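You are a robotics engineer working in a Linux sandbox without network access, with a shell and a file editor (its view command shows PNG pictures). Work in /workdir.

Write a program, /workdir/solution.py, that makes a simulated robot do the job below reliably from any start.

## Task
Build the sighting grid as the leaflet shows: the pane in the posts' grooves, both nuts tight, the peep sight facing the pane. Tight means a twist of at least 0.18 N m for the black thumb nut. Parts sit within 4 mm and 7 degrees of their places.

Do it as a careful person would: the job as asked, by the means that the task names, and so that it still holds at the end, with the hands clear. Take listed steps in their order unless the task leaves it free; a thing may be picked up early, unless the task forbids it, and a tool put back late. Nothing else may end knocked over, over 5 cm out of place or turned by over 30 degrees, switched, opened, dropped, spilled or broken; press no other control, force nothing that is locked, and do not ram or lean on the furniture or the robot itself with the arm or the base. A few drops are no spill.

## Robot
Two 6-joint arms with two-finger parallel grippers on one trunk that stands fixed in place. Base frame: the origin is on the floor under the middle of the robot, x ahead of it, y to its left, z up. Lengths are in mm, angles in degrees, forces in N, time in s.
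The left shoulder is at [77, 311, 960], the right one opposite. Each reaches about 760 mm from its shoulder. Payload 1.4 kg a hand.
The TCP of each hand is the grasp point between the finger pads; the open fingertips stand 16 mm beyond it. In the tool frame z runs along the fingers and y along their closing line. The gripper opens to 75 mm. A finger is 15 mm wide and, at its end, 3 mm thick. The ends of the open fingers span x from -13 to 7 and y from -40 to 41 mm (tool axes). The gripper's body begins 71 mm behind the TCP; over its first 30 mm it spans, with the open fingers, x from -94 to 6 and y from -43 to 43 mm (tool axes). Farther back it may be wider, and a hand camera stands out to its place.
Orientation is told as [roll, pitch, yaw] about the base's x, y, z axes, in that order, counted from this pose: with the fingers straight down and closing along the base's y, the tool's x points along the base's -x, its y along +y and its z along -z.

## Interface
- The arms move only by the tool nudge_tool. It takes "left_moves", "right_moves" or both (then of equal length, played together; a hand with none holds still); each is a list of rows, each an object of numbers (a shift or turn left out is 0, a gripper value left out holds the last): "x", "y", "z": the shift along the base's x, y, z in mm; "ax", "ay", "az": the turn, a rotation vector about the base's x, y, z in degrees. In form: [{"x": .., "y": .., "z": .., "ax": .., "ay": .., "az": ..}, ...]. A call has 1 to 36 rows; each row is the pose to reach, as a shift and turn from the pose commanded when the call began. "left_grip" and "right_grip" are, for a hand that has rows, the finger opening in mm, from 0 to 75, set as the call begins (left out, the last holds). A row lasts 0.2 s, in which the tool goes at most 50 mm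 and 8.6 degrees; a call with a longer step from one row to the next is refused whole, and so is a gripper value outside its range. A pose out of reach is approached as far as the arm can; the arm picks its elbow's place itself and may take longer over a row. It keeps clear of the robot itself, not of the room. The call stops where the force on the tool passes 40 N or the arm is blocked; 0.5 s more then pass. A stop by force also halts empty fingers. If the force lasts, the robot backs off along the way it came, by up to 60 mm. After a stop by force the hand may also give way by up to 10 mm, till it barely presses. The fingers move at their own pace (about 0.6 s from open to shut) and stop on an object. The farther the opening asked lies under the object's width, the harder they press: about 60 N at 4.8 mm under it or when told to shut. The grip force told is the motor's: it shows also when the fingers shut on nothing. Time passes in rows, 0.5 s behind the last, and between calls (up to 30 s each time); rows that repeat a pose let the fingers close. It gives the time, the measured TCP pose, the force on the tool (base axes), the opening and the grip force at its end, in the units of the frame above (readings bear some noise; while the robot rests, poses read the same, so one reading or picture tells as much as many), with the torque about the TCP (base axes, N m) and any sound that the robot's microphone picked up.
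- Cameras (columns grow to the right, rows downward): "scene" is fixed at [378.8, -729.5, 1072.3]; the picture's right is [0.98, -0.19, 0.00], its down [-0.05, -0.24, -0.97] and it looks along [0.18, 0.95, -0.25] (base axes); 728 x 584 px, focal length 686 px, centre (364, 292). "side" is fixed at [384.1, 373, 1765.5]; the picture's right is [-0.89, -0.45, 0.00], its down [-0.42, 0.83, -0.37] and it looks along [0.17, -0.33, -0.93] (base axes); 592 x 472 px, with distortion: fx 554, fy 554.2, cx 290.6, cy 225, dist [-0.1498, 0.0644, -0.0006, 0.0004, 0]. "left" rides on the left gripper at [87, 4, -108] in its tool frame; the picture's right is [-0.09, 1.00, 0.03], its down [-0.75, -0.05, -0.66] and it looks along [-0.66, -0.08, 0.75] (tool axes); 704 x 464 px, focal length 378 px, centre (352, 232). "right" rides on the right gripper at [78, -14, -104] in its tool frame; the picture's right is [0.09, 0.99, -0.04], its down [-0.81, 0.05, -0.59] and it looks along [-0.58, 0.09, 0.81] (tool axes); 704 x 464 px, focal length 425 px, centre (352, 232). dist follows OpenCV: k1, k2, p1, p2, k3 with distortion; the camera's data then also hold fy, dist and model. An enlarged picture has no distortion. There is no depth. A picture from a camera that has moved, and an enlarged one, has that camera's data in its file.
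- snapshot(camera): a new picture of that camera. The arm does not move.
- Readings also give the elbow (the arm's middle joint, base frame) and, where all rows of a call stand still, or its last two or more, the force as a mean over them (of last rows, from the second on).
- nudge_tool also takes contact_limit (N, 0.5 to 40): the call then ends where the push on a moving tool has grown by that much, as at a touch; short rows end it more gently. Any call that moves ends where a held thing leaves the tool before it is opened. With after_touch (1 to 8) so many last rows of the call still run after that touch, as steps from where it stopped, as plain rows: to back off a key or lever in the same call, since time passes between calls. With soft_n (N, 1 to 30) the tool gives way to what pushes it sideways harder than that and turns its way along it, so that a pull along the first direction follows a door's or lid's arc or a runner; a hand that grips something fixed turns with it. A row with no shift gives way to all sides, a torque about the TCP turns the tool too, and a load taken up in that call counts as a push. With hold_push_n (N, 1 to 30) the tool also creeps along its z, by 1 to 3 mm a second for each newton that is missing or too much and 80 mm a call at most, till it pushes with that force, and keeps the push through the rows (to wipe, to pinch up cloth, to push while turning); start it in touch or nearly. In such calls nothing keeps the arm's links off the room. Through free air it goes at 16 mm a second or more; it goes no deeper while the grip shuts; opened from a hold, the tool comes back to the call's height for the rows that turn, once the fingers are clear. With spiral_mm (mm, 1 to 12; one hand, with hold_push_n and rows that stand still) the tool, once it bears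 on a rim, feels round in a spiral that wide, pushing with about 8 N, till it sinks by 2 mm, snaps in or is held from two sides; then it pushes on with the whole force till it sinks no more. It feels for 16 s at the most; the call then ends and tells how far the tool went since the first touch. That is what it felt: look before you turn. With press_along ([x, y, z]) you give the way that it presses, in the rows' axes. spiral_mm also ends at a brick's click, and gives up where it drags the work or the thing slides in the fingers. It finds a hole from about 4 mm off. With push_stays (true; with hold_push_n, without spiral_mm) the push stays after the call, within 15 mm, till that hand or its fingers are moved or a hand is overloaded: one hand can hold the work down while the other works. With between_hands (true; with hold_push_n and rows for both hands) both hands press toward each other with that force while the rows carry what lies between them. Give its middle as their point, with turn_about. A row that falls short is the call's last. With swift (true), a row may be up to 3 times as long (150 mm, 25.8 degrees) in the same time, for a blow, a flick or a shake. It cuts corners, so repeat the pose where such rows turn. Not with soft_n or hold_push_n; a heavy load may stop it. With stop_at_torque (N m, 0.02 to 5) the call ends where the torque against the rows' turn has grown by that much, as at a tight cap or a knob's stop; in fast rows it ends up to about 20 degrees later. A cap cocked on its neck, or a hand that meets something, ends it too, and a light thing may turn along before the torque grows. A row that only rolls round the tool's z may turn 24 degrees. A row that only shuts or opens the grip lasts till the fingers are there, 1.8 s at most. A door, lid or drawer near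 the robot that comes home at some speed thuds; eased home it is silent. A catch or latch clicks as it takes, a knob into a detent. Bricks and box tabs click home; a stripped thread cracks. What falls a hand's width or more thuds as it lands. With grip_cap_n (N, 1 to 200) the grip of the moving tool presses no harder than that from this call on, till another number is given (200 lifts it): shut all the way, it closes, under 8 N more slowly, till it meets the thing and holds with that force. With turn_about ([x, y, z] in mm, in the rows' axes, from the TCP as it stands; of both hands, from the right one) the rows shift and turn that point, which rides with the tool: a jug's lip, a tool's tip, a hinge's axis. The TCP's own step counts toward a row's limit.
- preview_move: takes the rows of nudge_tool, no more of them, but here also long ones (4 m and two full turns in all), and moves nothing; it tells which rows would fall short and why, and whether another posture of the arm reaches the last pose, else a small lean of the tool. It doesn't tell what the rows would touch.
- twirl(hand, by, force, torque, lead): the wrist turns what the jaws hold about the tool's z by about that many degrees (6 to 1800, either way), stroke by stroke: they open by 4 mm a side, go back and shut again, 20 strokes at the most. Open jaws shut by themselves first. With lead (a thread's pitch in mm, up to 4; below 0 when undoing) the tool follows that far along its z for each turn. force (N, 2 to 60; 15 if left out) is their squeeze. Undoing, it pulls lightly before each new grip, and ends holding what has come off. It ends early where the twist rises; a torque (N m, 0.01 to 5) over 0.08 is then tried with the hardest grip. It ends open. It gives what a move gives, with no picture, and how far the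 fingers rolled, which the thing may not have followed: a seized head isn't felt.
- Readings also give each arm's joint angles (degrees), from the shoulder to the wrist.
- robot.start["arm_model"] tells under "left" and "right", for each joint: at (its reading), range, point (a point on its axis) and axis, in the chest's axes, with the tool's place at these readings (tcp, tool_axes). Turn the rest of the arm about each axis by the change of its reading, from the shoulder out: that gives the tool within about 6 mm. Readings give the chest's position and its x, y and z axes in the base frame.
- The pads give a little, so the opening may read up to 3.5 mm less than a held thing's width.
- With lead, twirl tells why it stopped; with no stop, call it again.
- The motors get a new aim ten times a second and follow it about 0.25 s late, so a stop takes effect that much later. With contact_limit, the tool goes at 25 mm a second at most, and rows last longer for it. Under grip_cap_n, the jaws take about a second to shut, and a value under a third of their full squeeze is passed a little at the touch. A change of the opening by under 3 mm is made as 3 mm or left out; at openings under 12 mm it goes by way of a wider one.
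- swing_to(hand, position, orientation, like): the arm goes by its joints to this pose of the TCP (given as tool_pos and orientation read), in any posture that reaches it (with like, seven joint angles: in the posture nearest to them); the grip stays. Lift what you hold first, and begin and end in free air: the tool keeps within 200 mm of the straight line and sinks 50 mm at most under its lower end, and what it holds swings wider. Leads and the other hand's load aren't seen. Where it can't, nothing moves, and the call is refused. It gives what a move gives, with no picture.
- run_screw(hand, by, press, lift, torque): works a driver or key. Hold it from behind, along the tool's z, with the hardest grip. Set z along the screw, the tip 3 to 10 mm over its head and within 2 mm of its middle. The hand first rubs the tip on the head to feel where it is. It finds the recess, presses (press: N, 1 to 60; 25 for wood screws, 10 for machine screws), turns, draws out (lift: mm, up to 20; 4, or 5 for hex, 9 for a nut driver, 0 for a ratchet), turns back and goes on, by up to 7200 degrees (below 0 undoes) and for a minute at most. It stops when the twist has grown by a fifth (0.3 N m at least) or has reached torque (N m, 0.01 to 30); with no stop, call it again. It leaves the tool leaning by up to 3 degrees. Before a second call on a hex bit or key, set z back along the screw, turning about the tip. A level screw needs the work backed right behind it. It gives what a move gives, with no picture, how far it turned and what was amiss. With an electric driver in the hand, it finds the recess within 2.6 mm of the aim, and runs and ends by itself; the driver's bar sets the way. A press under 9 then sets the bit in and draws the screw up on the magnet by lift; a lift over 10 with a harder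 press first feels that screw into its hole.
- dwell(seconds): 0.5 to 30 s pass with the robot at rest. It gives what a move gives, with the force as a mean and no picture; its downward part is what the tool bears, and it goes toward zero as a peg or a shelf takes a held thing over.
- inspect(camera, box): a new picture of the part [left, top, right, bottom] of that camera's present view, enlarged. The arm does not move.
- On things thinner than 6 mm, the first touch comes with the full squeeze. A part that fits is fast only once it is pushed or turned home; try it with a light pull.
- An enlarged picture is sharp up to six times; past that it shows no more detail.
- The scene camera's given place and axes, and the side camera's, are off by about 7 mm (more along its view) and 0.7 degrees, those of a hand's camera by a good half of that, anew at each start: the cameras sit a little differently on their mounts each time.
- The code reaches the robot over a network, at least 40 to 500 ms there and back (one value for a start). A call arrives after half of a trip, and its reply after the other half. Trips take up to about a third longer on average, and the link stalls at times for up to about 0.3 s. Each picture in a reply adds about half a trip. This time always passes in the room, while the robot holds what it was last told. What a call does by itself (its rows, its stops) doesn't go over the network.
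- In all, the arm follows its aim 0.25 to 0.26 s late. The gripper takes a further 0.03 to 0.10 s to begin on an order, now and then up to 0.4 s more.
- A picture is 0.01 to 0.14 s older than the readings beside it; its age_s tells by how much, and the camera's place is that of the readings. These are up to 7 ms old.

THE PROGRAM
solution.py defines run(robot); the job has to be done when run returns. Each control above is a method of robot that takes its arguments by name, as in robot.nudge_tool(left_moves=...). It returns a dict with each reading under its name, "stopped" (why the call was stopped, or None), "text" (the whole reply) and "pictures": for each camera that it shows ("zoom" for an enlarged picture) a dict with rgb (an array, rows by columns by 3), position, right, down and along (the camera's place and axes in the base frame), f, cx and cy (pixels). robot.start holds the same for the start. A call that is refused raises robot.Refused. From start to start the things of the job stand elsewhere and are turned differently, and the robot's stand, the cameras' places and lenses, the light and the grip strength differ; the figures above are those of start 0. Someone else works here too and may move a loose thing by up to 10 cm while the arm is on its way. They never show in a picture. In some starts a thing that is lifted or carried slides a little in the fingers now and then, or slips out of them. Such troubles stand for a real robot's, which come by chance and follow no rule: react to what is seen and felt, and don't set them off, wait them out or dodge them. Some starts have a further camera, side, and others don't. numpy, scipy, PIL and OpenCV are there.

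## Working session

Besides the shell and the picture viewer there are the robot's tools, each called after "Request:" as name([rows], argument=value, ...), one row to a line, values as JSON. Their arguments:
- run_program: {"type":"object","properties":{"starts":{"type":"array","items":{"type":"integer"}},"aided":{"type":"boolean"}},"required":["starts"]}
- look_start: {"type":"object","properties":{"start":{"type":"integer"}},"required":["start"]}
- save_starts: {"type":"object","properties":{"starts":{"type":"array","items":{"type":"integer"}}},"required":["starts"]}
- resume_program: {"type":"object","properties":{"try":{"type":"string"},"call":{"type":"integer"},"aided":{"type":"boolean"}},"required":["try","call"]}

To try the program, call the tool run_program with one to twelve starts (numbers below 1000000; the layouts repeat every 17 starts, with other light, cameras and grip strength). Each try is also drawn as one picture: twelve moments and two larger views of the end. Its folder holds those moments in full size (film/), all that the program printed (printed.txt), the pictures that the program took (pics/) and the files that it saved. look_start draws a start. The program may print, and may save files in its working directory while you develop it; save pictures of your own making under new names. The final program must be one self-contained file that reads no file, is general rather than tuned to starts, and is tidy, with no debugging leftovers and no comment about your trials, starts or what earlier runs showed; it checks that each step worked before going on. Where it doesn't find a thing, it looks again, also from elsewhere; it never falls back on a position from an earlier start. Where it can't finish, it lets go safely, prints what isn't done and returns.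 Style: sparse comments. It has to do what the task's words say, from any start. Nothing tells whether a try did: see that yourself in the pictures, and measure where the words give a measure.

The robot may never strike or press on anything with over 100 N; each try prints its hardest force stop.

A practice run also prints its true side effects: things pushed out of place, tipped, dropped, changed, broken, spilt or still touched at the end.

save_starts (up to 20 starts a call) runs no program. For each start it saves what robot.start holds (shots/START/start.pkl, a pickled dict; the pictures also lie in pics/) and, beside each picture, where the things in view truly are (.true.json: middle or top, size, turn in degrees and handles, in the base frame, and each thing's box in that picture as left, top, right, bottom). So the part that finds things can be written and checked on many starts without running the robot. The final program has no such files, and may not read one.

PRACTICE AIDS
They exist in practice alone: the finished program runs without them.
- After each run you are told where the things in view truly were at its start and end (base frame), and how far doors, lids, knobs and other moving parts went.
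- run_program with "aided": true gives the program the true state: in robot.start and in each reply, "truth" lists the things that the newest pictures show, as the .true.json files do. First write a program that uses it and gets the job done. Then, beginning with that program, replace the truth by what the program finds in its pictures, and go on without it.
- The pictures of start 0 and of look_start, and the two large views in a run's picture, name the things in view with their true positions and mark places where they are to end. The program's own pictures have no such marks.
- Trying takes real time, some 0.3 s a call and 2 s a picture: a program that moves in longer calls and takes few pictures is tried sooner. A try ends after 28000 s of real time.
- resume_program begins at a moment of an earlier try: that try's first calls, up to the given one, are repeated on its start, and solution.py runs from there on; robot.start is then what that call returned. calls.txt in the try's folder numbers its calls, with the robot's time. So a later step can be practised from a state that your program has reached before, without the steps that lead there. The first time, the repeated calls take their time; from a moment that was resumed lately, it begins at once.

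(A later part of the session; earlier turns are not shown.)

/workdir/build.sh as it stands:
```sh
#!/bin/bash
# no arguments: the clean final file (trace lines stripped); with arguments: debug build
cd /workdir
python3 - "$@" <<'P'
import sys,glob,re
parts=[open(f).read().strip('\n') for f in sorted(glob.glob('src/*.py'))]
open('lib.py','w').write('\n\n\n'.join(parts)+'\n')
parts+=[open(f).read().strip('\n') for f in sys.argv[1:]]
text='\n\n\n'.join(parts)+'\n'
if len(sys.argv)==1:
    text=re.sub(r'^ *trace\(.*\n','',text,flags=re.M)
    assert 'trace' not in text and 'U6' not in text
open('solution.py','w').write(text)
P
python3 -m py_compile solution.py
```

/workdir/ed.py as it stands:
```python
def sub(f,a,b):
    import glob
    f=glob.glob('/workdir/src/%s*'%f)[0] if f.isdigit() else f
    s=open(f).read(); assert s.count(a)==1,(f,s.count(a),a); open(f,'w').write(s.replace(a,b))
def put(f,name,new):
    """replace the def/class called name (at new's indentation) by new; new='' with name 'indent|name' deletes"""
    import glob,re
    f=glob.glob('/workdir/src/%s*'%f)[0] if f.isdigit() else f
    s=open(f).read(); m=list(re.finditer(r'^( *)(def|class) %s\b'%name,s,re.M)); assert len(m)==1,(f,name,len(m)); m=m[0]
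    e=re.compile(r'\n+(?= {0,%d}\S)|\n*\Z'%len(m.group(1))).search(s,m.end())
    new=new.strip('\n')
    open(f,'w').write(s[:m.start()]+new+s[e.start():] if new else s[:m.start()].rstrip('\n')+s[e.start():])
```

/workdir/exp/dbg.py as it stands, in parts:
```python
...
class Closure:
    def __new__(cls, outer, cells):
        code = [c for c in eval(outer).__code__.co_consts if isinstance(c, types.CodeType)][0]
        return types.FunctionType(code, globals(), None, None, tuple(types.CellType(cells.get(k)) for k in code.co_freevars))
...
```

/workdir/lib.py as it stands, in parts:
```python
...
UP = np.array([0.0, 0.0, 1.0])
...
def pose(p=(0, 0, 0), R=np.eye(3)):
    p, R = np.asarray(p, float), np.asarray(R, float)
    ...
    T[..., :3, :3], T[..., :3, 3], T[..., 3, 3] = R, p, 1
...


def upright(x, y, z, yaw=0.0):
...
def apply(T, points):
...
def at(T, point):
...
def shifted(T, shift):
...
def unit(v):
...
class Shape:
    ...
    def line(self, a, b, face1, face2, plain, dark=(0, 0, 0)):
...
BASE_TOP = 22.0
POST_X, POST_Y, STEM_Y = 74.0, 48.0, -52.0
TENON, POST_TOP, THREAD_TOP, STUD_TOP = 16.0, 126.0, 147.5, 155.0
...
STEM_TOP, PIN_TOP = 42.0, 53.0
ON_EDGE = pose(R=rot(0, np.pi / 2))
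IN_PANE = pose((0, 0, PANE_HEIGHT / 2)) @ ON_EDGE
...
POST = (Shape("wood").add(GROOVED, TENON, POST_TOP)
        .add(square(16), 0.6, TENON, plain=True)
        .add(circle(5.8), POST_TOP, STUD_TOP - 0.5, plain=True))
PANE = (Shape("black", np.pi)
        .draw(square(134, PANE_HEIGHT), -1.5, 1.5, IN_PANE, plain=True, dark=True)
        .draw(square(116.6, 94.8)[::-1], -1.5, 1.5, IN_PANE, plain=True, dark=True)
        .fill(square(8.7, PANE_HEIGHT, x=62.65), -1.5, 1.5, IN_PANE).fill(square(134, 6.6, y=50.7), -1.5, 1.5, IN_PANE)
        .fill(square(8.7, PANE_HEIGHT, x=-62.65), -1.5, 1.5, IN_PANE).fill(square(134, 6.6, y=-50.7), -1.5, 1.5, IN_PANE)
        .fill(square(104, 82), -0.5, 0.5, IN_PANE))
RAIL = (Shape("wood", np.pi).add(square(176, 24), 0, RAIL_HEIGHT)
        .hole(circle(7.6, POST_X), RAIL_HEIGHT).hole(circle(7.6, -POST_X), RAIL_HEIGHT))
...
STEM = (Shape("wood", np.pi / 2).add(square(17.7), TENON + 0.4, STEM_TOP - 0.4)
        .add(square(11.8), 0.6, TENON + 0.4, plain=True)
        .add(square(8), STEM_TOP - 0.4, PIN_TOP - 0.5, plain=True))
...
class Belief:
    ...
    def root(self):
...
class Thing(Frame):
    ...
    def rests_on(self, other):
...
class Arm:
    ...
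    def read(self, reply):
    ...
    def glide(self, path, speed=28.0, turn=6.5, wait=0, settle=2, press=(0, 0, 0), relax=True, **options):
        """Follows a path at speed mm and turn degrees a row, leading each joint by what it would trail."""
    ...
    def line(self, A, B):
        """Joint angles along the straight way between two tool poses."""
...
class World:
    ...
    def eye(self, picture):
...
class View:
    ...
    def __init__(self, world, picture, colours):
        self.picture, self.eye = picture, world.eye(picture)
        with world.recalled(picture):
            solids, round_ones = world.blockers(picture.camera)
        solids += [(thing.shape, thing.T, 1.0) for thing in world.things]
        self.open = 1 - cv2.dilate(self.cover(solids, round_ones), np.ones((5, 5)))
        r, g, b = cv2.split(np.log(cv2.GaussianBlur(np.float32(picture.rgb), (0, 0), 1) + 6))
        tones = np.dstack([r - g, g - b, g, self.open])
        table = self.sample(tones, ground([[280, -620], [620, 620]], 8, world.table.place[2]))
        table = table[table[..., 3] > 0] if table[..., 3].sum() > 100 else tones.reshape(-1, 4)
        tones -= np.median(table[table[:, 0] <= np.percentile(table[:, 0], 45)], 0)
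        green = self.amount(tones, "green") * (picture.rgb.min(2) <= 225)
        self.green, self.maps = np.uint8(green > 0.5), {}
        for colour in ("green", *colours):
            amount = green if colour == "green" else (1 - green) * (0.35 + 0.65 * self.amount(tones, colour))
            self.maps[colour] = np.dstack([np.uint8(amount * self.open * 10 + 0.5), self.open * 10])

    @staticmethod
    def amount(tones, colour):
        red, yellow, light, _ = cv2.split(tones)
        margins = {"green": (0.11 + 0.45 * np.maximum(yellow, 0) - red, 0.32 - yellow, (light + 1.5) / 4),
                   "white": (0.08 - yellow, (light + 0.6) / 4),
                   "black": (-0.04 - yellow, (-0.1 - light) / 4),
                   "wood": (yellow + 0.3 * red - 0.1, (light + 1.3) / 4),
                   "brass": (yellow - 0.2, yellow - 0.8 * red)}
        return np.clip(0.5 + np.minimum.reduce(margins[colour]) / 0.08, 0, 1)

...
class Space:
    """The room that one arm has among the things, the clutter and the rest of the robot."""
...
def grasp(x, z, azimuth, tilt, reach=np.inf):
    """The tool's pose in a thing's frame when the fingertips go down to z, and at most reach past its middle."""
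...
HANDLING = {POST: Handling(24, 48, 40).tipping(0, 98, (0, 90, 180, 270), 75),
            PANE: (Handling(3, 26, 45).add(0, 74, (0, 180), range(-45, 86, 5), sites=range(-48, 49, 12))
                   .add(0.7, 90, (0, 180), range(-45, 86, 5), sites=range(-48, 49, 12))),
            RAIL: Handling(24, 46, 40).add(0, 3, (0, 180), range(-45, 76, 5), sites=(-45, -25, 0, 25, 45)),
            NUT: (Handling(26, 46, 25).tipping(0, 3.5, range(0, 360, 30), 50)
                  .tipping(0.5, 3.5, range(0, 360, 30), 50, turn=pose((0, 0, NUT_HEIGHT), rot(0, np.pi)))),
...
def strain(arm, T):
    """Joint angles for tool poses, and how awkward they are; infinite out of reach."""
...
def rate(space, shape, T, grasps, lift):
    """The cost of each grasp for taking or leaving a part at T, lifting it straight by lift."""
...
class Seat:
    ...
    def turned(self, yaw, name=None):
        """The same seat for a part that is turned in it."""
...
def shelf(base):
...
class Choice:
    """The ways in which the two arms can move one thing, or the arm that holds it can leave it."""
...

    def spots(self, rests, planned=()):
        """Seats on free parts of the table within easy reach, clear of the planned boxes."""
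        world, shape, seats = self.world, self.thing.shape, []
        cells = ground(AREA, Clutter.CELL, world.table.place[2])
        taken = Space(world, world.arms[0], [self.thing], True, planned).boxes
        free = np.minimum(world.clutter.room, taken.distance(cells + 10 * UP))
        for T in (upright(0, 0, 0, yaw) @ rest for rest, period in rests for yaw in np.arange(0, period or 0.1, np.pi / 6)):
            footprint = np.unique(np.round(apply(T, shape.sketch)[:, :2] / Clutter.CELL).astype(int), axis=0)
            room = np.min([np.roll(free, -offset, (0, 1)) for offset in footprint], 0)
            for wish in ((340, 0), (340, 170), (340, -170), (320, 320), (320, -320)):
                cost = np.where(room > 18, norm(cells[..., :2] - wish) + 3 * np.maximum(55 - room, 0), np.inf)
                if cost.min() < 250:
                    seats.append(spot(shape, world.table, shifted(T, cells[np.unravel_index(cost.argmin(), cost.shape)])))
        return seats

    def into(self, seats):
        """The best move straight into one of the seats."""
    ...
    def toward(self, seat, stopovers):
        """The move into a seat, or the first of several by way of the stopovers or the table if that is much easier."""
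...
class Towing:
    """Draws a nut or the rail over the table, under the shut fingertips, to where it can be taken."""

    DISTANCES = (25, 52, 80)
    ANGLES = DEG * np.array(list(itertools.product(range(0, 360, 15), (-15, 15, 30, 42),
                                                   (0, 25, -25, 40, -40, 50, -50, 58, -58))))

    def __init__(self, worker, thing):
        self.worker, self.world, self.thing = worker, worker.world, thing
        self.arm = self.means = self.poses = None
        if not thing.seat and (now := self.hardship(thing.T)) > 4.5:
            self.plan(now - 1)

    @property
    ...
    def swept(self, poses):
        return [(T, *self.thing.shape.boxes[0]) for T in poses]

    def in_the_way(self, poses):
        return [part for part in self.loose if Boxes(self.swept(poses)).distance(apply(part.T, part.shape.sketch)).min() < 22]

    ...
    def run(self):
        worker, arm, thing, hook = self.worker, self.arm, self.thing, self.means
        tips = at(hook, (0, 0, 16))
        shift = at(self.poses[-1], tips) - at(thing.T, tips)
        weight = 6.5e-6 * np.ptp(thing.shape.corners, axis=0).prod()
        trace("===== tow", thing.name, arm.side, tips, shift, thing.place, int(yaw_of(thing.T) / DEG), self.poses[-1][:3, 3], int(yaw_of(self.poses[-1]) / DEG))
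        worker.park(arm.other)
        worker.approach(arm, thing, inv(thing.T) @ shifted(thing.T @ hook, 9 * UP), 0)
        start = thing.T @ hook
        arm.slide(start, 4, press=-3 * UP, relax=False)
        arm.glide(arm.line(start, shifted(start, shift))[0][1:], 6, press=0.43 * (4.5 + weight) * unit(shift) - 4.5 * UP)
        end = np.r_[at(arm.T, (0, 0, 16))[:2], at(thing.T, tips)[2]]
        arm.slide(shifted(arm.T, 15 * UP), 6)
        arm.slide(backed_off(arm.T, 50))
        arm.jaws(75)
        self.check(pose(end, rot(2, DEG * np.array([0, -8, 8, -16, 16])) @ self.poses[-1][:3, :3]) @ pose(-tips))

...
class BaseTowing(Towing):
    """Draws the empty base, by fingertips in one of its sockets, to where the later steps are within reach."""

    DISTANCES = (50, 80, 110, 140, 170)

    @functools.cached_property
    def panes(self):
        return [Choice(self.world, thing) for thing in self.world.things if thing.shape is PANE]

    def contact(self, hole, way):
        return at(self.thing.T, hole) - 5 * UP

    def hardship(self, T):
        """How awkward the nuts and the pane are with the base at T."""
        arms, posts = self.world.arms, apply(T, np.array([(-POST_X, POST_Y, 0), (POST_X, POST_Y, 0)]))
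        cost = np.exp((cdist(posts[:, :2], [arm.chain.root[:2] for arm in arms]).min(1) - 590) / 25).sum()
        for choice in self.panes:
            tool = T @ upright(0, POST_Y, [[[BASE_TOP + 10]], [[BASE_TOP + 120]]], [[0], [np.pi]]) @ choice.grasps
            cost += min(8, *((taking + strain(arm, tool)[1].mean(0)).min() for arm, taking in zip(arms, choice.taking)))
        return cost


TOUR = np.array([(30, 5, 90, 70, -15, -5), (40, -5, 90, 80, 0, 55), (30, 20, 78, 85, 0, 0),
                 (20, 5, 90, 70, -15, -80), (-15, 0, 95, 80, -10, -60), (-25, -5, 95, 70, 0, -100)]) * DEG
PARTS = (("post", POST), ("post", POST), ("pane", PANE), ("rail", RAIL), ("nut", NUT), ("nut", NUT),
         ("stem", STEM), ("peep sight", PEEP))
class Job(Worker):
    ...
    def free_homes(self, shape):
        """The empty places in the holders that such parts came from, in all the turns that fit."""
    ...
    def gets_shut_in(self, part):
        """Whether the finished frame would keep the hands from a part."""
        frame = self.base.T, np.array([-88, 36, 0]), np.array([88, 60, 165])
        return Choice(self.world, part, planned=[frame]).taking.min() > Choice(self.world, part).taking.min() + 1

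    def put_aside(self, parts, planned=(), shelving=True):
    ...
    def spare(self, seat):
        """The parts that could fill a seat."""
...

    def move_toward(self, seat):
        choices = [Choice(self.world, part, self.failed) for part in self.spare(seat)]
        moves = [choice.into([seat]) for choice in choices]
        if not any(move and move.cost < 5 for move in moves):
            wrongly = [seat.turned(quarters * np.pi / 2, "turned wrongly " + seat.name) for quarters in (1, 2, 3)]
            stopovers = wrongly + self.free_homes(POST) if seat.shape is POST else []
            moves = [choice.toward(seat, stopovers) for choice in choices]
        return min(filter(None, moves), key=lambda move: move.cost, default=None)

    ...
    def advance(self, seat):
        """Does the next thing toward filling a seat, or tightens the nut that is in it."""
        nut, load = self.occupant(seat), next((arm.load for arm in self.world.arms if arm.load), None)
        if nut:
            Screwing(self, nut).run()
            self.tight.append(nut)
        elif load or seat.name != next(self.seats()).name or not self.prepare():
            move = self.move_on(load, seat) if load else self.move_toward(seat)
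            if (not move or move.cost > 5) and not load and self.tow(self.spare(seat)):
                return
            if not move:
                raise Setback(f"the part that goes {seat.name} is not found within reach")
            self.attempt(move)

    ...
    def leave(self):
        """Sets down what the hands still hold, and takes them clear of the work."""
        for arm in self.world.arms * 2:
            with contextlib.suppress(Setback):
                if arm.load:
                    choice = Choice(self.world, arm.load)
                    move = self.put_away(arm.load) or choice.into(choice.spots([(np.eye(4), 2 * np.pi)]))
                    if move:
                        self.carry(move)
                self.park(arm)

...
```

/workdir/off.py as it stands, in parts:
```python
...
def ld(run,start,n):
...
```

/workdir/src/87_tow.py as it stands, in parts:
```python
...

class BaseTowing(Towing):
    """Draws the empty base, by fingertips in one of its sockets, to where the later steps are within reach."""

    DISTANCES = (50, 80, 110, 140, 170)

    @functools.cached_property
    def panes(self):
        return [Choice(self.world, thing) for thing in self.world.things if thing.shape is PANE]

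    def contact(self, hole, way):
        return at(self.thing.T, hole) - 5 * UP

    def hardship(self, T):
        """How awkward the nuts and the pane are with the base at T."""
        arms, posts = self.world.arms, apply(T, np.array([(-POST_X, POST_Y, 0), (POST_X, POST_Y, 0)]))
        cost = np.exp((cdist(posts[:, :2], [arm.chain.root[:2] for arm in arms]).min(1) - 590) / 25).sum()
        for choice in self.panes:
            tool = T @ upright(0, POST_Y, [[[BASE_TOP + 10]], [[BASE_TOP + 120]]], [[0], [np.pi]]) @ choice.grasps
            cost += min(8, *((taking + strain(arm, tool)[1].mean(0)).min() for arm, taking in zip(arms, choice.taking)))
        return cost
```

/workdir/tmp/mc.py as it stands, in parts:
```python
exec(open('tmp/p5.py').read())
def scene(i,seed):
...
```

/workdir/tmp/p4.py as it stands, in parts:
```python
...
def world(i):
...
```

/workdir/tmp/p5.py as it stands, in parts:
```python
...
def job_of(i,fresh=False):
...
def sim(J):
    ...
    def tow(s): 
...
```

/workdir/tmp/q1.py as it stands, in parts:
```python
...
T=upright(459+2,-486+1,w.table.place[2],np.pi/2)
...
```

```bash
cd /workdir && python3 - <<'P'
from ed import *
# washed-out wood and brass
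sub('65','''        self.green, self.maps = np.uint8(green > 0.5), {}
        for colour in ("green", *colours):
            amount = green if colour == "green" else (1 - green) * (0.35 + 0.65 * self.amount(tones, colour))
''','''        self.green, self.maps = np.uint8(green > 0.5), {}
        glare = np.clip((np.float32(picture.rgb[..., 0]) - 205) / 40, 0, 1)
        for colour in ("green", *colours):
            amount = green if colour == "green" else (1 - green) * (0.35 + 0.65 * self.amount(tones, colour, glare))
''')
sub('65','def amount(tones, colour):','def amount(tones, colour, glare=0):')
sub('65','"wood": (yellow + 0.3 * red - 0.1, (light','"wood": (yellow + 0.3 * red + 0.18 * glare - 0.1, (light')
# the way that is cleared is wider than the one that counts as blocked
sub('87','''        return [(T, *self.thing.shape.boxes[0]) for T in poses]
''','''        low, high = self.thing.shape.boxes[0]
        return [(T, low - 10, high + 10) for T in poses]
''')
sub('87','part.shape.sketch)).min() < 22]','part.shape.sketch)).min() < 11]')
# firmer pull for the base
sub('87','''    DISTANCES = (25, 52, 80)
''','''    DISTANCES = (25, 52, 80)
    PRESS, FRICTION = 4.5, 0.43
''')
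sub('87','''        arm.glide(arm.line(start, shifted(start, shift))[0][1:], 6, press=0.43 * (4.5 + weight) * unit(shift) - 4.5 * UP)
''','''        press = self.FRICTION * (self.PRESS + weight) * unit(shift) - self.PRESS * UP
        arm.glide(arm.line(start, shifted(start, shift))[0][1:], 6, press=press)
''')
sub('87','''    DISTANCES = (50, 80, 110, 140, 170)
''','''    DISTANCES = (30, 50, 80, 110, 140, 170)
    PRESS, FRICTION = 7.5, 0.52
''')
sub('87','''    """Draws the empty base, by''','''    """Draws the base, by''')
sub('87','''for thing in self.world.things if thing.shape is PANE]''','''for thing in self.world.things if thing.shape is PANE and not thing.rests_on(self.thing)]''')
sub('87','''        """How awkward the nuts and the pane are with the base at T."""''','''        """How awkward the nuts, the pane, the rail and the stem are with the base at T."""''')
sub('87','''for arm, taking in zip(arms, choice.taking)))
        return cost''','''for arm, taking in zip(arms, choice.taking)))
        for shape, place, planned in ((RAIL, (0, POST_Y, POST_TOP), []), (STEM, (0, STEM_Y, 0), [(T, *FRAME)])):
            how, seated = HANDLING[shape], T @ pose(place + (BASE_TOP - TENON) * UP)
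            spaces = [Space(self.world, arm, self.world.things, True, planned) for arm in arms]
            cost += np.clip(min(rate(space, shape, seated, how.grasps[how.costs < 1], 35).min() for space in spaces) - 2, 0, 6)
        return cost''')
sub('25','''ON_EDGE = pose''','''FRAME = np.array([[-88, 36, 0], [88, 60, 165]])
ON_EDGE = pose''')
sub('90','''        frame = self.base.T, np.array([-88, 36, 0]), np.array([88, 60, 165])
        return Choice(self.world, part, planned=[frame]).taking.min() > Choice(self.world, part).taking.min() + 1
''','''        return Choice(self.world, part, planned=[(self.base.T, *FRAME)]).taking.min() > Choice(self.world, part).taking.min() + 1
''')
put('90','move_toward','''    def stopovers(self, seat):
        """Where else than on the table a part can wait for a new grasp."""
        if seat.shape is POST:
            wrongly = [seat.turned(quarters * np.pi / 2, "turned wrongly " + seat.name) for quarters in (1, 2, 3)]
            return wrongly + self.free_homes(POST)
        return [shelf(self.base)] * (seat.shape is RAIL)

    def move_toward(self, seat):
        """The best next move for filling a seat. A post is stood on the bare table only as a last resort."""
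        choices = [Choice(self.world, part, self.failed) for part in self.spare(seat)]
        moves = [choice.into([seat]) for choice in choices]
        if not any(move and move.cost < 5 for move in moves):
            moves = [choice.toward(seat, self.stopovers(seat)) for choice in choices]
        if not any(moves) and seat.shape is POST:
            moves = [choice.toward(seat, self.stopovers(seat) + choice.spots(STANDING)) for choice in choices]
        return min(filter(None, moves), key=lambda move: move.cost, default=None)
''')
sub('90','choice.spots([(np.eye(4), 2 * np.pi)])','choice.spots(STANDING)')
sub('90','''PARTS = ((''','''STANDING = [(np.eye(4), 2 * np.pi)]
PARTS = ((''')
sub('90','''and not load and self.tow(self.spare(seat)):''','''and not load and self.tow(self.spare(seat) + [self.base] * (not move)):''')
P
./build.sh exp/dbg.py; cat > tmp/q4.py <<'P'
exec(open('tmp/p5.py').read())
for st,n in ((2040,'step1'),(2040,'step3'),(2040,'step5'),(2023,'step7'),(2057,'step1')):
    w,J=ld(51,st,n); t=time.time(); print(st,n,sim(J),'%ds'%(time.time()-t),flush=True)
w,J=ld(51,2023,'step7'); w.put(J.base,shifted(J.base.T,np.array([32,10,0.])),np.zeros(6)); print(sim(J))
w,J=ld(51,2023,'step3'); w.put(J.base,shifted(J.base.T,np.array([32,10,0.])),np.zeros(6)); print(sim(J))
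P
export OMP_NUM_THREADS=1 OPENBLAS_NUM_THREADS=1; python3 tmp/q1.py 2>&1 | grep -A2 suits | cut -c1-300 & python3 tmp/q4.py; wait
```

```text
suits [0.71 0.49 0.75 0.68]
[(np.float64(0.76), array([ 457., -486.])), (np.float64(0.68), array([ 572., -414.])), (np.float64(0.63), array([ 568., -418.])), (np.float64(0.59), array([ 534., -514.])), (np.float64(0.57), array([ 697., -342.])), (np.float64(0.57), array([ 692., -289.])), (np.float64(0.55), array([678., 489.])), 
   10   fit 1 rail le:59/0.75 le:30/0.77 le:61/0.59 ri:79/0.65 ri:59/0.75 ri:92/0.45 ri:117/0.74 [-3.6 -2.9  0.   0.   0.   0.2]
2040 step1 rail> 1.3r30 BaseTowingl[476.  20.]-89 post 0.7r65 post> 3.4r70 post 0.6r50 pane 2.4l60 rail 2.5r45 nut 0.7l50 Sl40/135 nut 0.8r50 Sr50/130 stem 0.6l40 peep 1.1l30 16s
2040 step3 BaseTowingl[477.  69.]-58 post 0.4r70 post> 3.4r70 post 0.5r50 pane 0.8l50 rail 4.6r30 rail 0.6l50 nut 0.6l50 Sl5/225 nut 0.8l50 Sr60/100 stem 0.5l40 peep 1.0l30 15s
2040 step5 post> 3.4r70 post 0.6r50 pane 0.8l50 ***the part that goes on the posts is not found within reach 2s
2023 step7 rail 3.4r50 nut 0.7l50 Sl50/135 nut 0.6r50 Sr55/125 stem 0.7l40 peep 1.1l30 3s
2057 step1 BaseTowingl[499.  80.]-77 post 0.6l65 post> 3.5r60 post 0.8r50 pane 1.0l50 rail 1.0l45 nut 0.6l50 Sl30/150 nut 0.7l50 Sr60/105 stem 0.5l35 peep 1.0l30 15s
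rail 6.3r35 rail 2.8l60 nut 0.7l50 Sl50/120 nut 0.7r50 Sr60/110 stem 0.8l40 peep 1.2l30
post 0.8r75 post> 4.1r70 post 1.3r65 pane 4.8l70 rail 6.3r35 rail 2.8l60 nut 0.7l50 Sl50/120 nut 0.7r50 Sr60/115 stem 0.8l40 peep 1.2l30
```

```bash
cd /workdir && python3 - <<'P'
from ed import *
sub('78','''    def spots(self, rests, planned=()):
        """Seats on free parts of the table within easy reach, clear of the planned boxes."""''','''    def spots(self, rests, planned=(), ahead=(335,)):
        """Seats on free parts of the table, about so far ahead of the robot and clear of the planned boxes."""''')
sub('78','for wish in ((340, 0), (340, 170), (340, -170), (320, 320), (320, -320)):','for wish in itertools.product(ahead, (0, 170, -170, 320, -320)):')
sub('90','''A post is stood on the bare table only as a last resort."""''','''Far spots, and a post on end on the bare table, are the last resort."""''')
sub('90','''        if not any(moves) and seat.shape is POST:
            moves = [choice.toward(seat, self.stopovers(seat) + choice.spots(STANDING)) for choice in choices]
''','''        if not any(moves):
            moves = [choice.toward(seat, self.stopovers(seat) + choice.spots(STANDING, ahead=(335, 480, 620)))
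                     for choice in choices]
''')
P
./build.sh exp/dbg.py; export OMP_NUM_THREADS=1 OPENBLAS_NUM_THREADS=1;  (python3 tmp/q4.py | sed -n 3p; timeout 500 python3 tmp/mc.py 1,2,3 > tmp/mc_a.txt 2>&1) &  timeout 560 python3 tmp/mc.py 4,5,6 > tmp/mc_b.txt 2>&1; wait; cat tmp/mc_a.txt tmp/mc_b.txt | wc -l;  cat tmp/mc_a.txt tmp/mc_b.txt | grep -v "peep [0-9]" | cut -c1-200; echo; cat tmp/mc_a.txt tmp/mc_b.txt | grep Base | cut -c1-200
```

```text
2040 step5 post> 3.4r70 post 0.6r50 pane 0.8l50 ***the part that goes on the posts is not found within reach 6s
65
5 1 [567. -44.] post 1.0l60 post 0.4l45 pane 1.1r50 rail 1.1r40 nut 0.5r50 Sr35/150 nut 0.7r50 Sl50/120 ***in the base 25s
9 1 [557. -83.] BaseTowingr[504. -80.]-124 post 0.3l70 post 0.8r60 pane 0.6r40 rail 0.7r45 nut 0.7r45 Sr40/80 nut 0.5r45 Sr10/215 ***in the base 33s
5 4 [567. -20.] post 1.9l65 post 0.3l55 pane 1.2r50 rail 1.1r45 nut 0.5r50 Sr40/145 nut 0.7r50 Sl45/125 ***in the base 25s

0 1 [647. 117.] rail> 1.5r35 BaseTowingl[483.  79.]-88 post 0.6l75 post> 3.6r75 post 0.6r50 pane 3.6l60 rail 2.0r50 nut 0.6l50 Sl35/140 nut 0.6r50 Sr50/120 stem 0.5l45 peep 1.0l25 15s
4 1 [564. -49.] rail> 1.1r30 BaseTowingr[494. -11.]-106 post 0.3l55 post 0.7l50 pane 1.1r50 rail 1.1r50 nut 0.6l50 Sl55/115 nut 0.6r50 Sr40/135 stem 0.4l45 peep 1.0r45 23s
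6 1 [550.  36.] rail> 1.3l40 BaseTowingl[419.  10.]-74 post 0.4r40 post 0.3r40 pane 0.5l40 rail 0.6l45 nut 0.5l50 Sl5/225 nut 0.6r40 Sr25/155 stem 0.4r45 peep 0.9l40 28s
9 1 [557. -83.] BaseTowingr[504. -80.]-124 post 0.3l70 post 0.8r60 pane 0.6r40 rail 0.7r45 nut 0.7r45 Sr40/80 nut 0.5r45 Sr10/215 ***in the base 33s
11 1 [560.  37.] BaseTowingr[434.  61.]-111 Rakingl[700. 134.]0 [-177, -153] (2.5 rail [669.  18.] -177 hand [617.  16.] tilt 45) rail> 0.7l45 post 0.6l40 post 0.3l55 pane 1.2r50 rail 2.2l45 nut 0.8r5
15 1 [577.  70.] rail> 1.1l35 BaseTowingl[414. 105.]-83 post 0.2l35 post 1.1l20 pane 2.1r60 rail 0.7l35 nut 0.5l50 Sl0/230 nut 0.6r50 Sl30/140 stem> 7.1l45 stem 1.5l55 peep 0.9l30 28s
0 2 [639. -11.] rail> 1.7l35 BaseTowingr[475. -49.]-88 post 1.1r55 post> 3.4r70 post 0.6r45 pane 3.3l60 rail 2.1l50 nut 0.6r50 Sl55/120 nut 0.7r40 Sr30/135 stem 0.7l40 peep 1.2l40 15s
4 2 [564. -89.] BaseTowingr[511. -84.]-121 post 2.2r70 post 0.4l65 pane 0.6r40 rail 0.7r50 nut 0.7r50 Sr45/85 nut 0.5r50 Sr20/165 stem 0.4l50 peep 0.9r45 14s
5 2 [583. -20.] rail> 1.1r40 BaseTowingr[546. -17.]73 post 0.5l50 post 0.7l55 pane 0.9r50 rail 0.7r50 nut 0.5r50 Sr20/150 nut 0.7r50 Sl50/130 stem 0.9r55 peep> 5.8l35 peep 1.3r50 24s
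6 2 [606.  36.] rail> 1.5l45 BaseTowingl[475.  10.]-74 post 0.6r50 post 0.3r55 pane 1.1l50 rail 0.9l50 nut 0.5l50 Sl35/135 nut 0.6r45 Sr50/125 stem 0.5r50 peep 1.1l40 22s
0 4 [639.  61.] rail> 1.3r30 BaseTowingl[475.  23.]-88 post 1.4r65 post 1.6r60 pane 1.6l50 rail 3.0r50 nut 0.6l50 Sl35/135 nut 0.6r50 Sr50/130 stem 0.6l40 peep 1.1l30 14s
4 4 [636. -41.] rail> 1.1r30 nut> 0.9r40 BaseTowingr[466. -37.]-99 post> 4.2l55 post 0.7r50 post 0.4l60 pane 0.6r40 rail 0.9r40 nut 0.6l50 Sl50/130 nut 0.5r50 Sr10/190 stem 0.4l45 peep 1.0r45 28s
6 4 [566.  60.] rail> 1.3l40 BaseTowingl[435.  34.]-74 post 0.6r50 post 0.3r45 pane 0.6l40 rail 0.7l45 nut 0.5l50 Sl10/200 nut 0.6r40 Sr35/135 stem 0.5l25 peep 1.0l40 29s
10 4 [527. -20.] rail> 1.1r30 BaseTowingl[454.  -8.]-70 post 0.6r35 post 0.7r35 pane 0.6l40 rail 0.8l40 nut 0.5l45 Sl20/165 nut 0.6r45 Sr40/125 stem 0.4l45 peep 4.5l45L 31s
15 4 [561.  94.] rail> 1.3r30 BaseTowingl[398. 129.]-83 post 0.3l25 post 0.4l25 pane 1.8r50 rail 1.4r50 nut 0.5l50 Sl0/230 nut 0.6r50 Sl10/215 stem> 8.6l30 stem 2.7r60 peep 0.8l30 32s
0 5 [647. -11.] rail> 1.8l35 BaseTowingr[483. -49.]-88 post> 3.6r60 post 0.8r55 post 0.3r70 pane 3.5l60 rail 2.3l50 nut 0.6r50 Sl55/125 nut 0.5r50 Sr35/135 stem 0.7l40 peep 1.2l35 16s
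4 5 [628. -81.] rail> 1.1r30 nut> 0.9r40 BaseTowingr[458. -77.]-99 post 0.8r65 post 1.7r65 pane 0.7r40 rail 0.9r40 nut 0.6r50 Sr45/120 nut 0.5r50 Sr10/205 stem 0.5l40 peep 1.0r35 29s
6 5 [622. -28.] rail> 2.0l50 BaseTowingr[491. -54.]-74 post> 3.4r40 post 0.6l45 post 0.4r45 pane 1.9l60 rail 1.0l50 nut 0.6r50 Sl50/125 nut 0.6r45 Sr50/135 stem 0.4r50 peep 1.1l45 22s
11 5 [576.  13.] BaseTowingr[450.  37.]-111 Towingl[668.  -8.]0 post> 4.7l45 post 1.5r75 post 0.9l60 pane 1.7r55 rail 3.9l25 rail 0.6r55 nut 0.8r50 Sl35/140 nut 1.0r50 Sr10/180 stem 0.4l50 peep 1.0r40
14 5 [548. -43.] rail> 1.1l40 BaseTowingr[408. -45.]-86 post 0.3l45 post 1.1l50 pane 0.5r40 rail 0.9l45 nut 0.5l50 Sl25/140 nut 0.5r40 Sr5/225 stem 0.5l40 peep 1.4l40 19s
0 6 [639.  13.] rail> 1.3r30 BaseTowingl[475. -25.]-88 post> 3.6r55 post 0.6l50 post 1.2r55 pane 2.8l60 rail 1.4r50 nut 0.6r50 Sl50/130 nut 0.6r50 Sr35/140 stem 0.6l40 peep 1.1l35 17s
```

```bash
cd /workdir && python3 - <<'P'
from ed import *
s=open('src/87_tow.py').read()
i=s.index('class BaseTowing')
s=s[:i]+'''class BaseTowing(Towing):
    """Draws the base, by fingertips in one of its sockets, to where the later steps are within reach."""

    DISTANCES = (30, 50, 80, 110, 140, 170)
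    PRESS, FRICTION = 7.5, 0.52

    def __init__(self, worker, base):
        self.choices = {part.shape: Choice(worker.world, part) for part in worker.world.things
                        if part.shape in (PANE, RAIL, STEM) and not (part.rests_on(base) and part.seat.depth)}
        super().__init__(worker, base)

    def contact(self, hole, way):
        return at(self.thing.T, hole) - 5 * UP

    def hardship(self, T):
        """How awkward the nuts, the pane, the rail and the stem are with the base at T."""
        posts = apply(T, np.array([(-POST_X, POST_Y, 0), (POST_X, POST_Y, 0)]))
        reaches = cdist(posts[:, :2], [arm.chain.root[:2] for arm in self.world.arms]).min(1)
        efforts = [[self.effort(arm, shape, taking, T) for arm, taking in zip(self.world.arms, choice.taking)]
                   for shape, choice in self.choices.items()]
        return np.exp((reaches - 590) / 25).sum() + sum(np.clip(min(each), 0, 8) for each in efforts)

    def effort(self, arm, shape, taking, T):
        """The pane must keep its first grasp. The other parts can change hands, and count only where they are hard."""
        how = HANDLING[shape]
        if shape is PANE:
            tool = T @ upright(0, POST_Y, [[[BASE_TOP + 10]], [[BASE_TOP + 120]]], [[0], [np.pi]]) @ how.grasps
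            return (taking + strain(arm, tool)[1].mean(0)).min()
        place, planned = ((0, POST_Y, POST_TOP), []) if shape is RAIL else ((0, STEM_Y, 0), [(T, *FRAME)])
        space = Space(self.world, arm, self.world.things, True, planned)
        leaving = rate(space, shape, T @ pose(place + (BASE_TOP - TENON) * UP), how.grasps[how.costs < 1], 39)
        return leaving.min() + min(taking.min(), 4) - 2.5
'''
open('src/87_tow.py','w').write(s)
P
./build.sh exp/dbg.py; cat > tmp/q5.py <<'P'
exec(open('tmp/p5.py').read())
for i in range(17):
    J=job_of(i); b=BaseTowing.__new__(BaseTowing); b.plan=lambda x:None; b.__init__(J,J.base)
    print(i,'%.1f'%b.hardship(J.base.T),sim(J)[:210],flush=True)
P
export OMP_NUM_THREADS=1 OPENBLAS_NUM_THREADS=1; (python3 tmp/q4.py; python3 tmp/mc.py 1,4 5,9) > tmp/q4.txt 2>&1 & python3 tmp/q5.py; wait; cut -c1-220 tmp/q4.txt
```

```text
0 68.7 rail> 1.3r30 BaseTowingl[475.  23.]-88 post 0.7r65 post> 3.4r70 post 0.6r50 pane 2.4l60 rail 1.9r50 nut 0.6l50 Sl40/135 nut 0.6r50 Sr50/130 stem 0.5l40 peep 1.1l30
1 0.5 post 0.4l35 post 0.5l45 pane 0.6r40 rail 0.8r40 nut 0.7l50 Sl30/145 nut 0.6r35 Sr10/215 stem 0.4l30 peep 1.0r45
2 0.4 post 0.3l50 post 0.5r30 pane 0.5l35 rail 0.8r45 nut 0.6l40 Sl0/230 nut 0.6r50 Sr20/150 stem 0.4l30 peep 1.1r50
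3 0.8 Rakingr[268. 171.]-10 [142, 97] (3.5 rail [194.  62.] 141 hand [235.  30.] tilt 40) rail> 0.8r40 post 0.4l35 post 0.2l45 pane 0.3l25 rail 0.9l-19 nut 0.5l45 Sl0/235 nut 1.3l10 Sl0/225 stem 0.4l30 peep 1.4l-9
4 3.3 post 1.6r65 post 0.5r55 pane 2.5r60 rail 1.5r50 nut 0.8r50 Sl60/90 nut 0.6r50 Sr45/130 stem 0.5r40 peep 1.1r25
5 0.4 post 0.6l45 post 0.3l40 pane 0.5r40 rail 0.7r40 nut 0.5r35 Sr0/230 nut 0.6r50 Sl10/180 stem 1.0r45 peep 4.5l30
6 4.1 post 0.8l75 post 0.4r50 pane 4.2r75 rail 3.6r40 nut 0.8l50 Sl60/90 nut 0.8r45 Sr50/115 stem 0.5r45 peep 1.3l50
7 0.5 post 0.8l-19 post 0.4r55 pane 0.6r40 rail 0.8l30 nut 0.5l45 Sl5/225 nut 0.6r50 Sr10/200 stem 2.2r55 peep 0.9l35
8 0.8 peep> 1.0l40 post 0.3l25 post 0.4l40 pane 1.2l45 rail 0.7l35 nut 0.5l50 Sl0/230 nut 0.6l50 Sl40/145 stem 0.7l35 peep 0.8l35
9 0.6 post 0.3l60 post 0.4r45 pane 0.5r40 rail 0.7r45 nut 0.6r45 Sr40/110 nut 0.5r40 Sr5/225 stem 0.8r45 peep 1.5l50
10 1.3 peep> 1.3r40 post 0.6r55 post 0.6r35 pane 2.5l60 rail 1.0r45 nut 0.6l45 Sl35/130 nut 0.6r40 Sr35/145 stem 0.4l40 peep 0.9r40
11 2.1 nut> 2.1l45 post 0.3l45 post 0.4r70 pane 4.0l80 rail 1.1l50 nut 0.6l50 Sl50/135 nut 0.6r50 Sr50/125 stem 0.5l45 peep 1.0l50
12 0.6 post 0.3r45 post 0.3r30 pane 0.7l45 rail 1.3r30 nut 0.6l40 Sl25/150 nut 0.9r-19 Sr5/225 stem 0.4r35 peep 1.2l10
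13 1.1 nut> 1.1r45 post 0.4l40 post 0.8r70 pane 2.2r60 rail 1.3r50 nut 0.6l50 Sl45/130 nut 0.6r50 Sr50/135 stem 0.5l45 peep 1.0l35
14 0.9 post> 3.2l40 post 0.5l45 post 0.4r45 pane 2.0r40 rail 1.0l50 nut 0.6r50 Sl35/130 nut 0.6r40 Sr55/120 stem 0.5l40 peep 1.4l35
15 1.7 post 0.4l35 post 0.9l40 pane 2.6l60 rail 0.8l40 nut 0.5l50 Sl10/205 nut 0.6l50 Sl45/110 stem> 6.6l30 stem 1.3l55 peep 1.3l30
16 0.3 post 0.2r30 post 0.3r30 pane 0.3r40 rail 0.6r35 nut 0.5r25 Sr0/235 nut 0.6r30 Sr5/225 stem 0.7r45 peep 1.6r5
2040 step1 rail> 1.3r30 BaseTowingl[476.  20.]-89 post 0.7r65 post> 3.4r70 post 0.6r50 pane 2.4l60 rail 2.5r45 nut 0.7l50 Sl40/135 nut 0.8r50 Sr50/130 stem 0.6l40 peep 1.1l30 12s
2040 step3 BaseTowingl[489.  28.]-87 post 0.7r70 post> 3.7r70 post 0.8r55 pane 2.6l60 rail 4.5r-34 nut 0.6l50 Sl50/135 nut 0.7r45 Sr55/125 stem 0.6l40 peep 1.1l30 9s
2040 step5 post> 3.4r70 post 0.6r50 pane 0.8l50 ***the part that goes on the posts is not found within reach 5s
2023 step7 rail 3.4r50 nut 0.7l50 Sl50/135 nut 0.6r50 Sr55/125 stem 0.7l40 peep 1.1l30 2s
2057 step1 BaseTowingl[499.  80.]-77 post 0.6l65 post> 3.5r60 post 0.8r50 pane 1.0l50 rail 1.0l45 nut 0.6l50 Sl30/150 nut 0.7l50 Sr60/105 stem 0.5l35 peep 1.0l30 14s
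rail 6.3r35 rail 2.8l60 nut 0.7l50 Sl50/120 nut 0.7r50 Sr60/110 stem 0.8l40 peep 1.2l30
post 0.8r75 post> 4.1r70 post 1.3r65 pane 4.8l70 rail 6.3r35 rail 2.8l60 nut 0.7l50 Sl50/120 nut 0.7r50 Sr60/115 stem 0.8l40 peep 1.2l30
5 1 [567. -44.] post 1.0l60 post 0.4l45 pane 1.1r50 rail 1.1r40 nut 0.5r50 Sr35/150 nut 0.7r50 Sl50/120 ***in the base 28s
9 1 [557. -83.] BaseTowingr[504. -80.]-124 post 0.3l70 post 0.8r60 pane 0.6r40 rail 0.7r45 nut 0.7r45 Sr40/80 nut 0.5r45 Sr10/215 ***in the base 39s
5 4 [567. -20.] post 1.9l65 post 0.3l55 pane 1.2r50 rail 1.1r45 nut 0.5r50 Sr40/145 nut 0.7r50 Sl45/125 ***in the base 28s
9 4 [469. -43.] post 0.8r55 post 0.4l65 pane 0.6r40 rail 0.7r45 nut 0.7l50 Sl50/115 nut 0.6r40 Sr10/185 stem 0.9r50 peep 1.5l50 7s
```

```bash
cd /workdir
./build.sh exp/dbg.py
```

```text
(no output)
```

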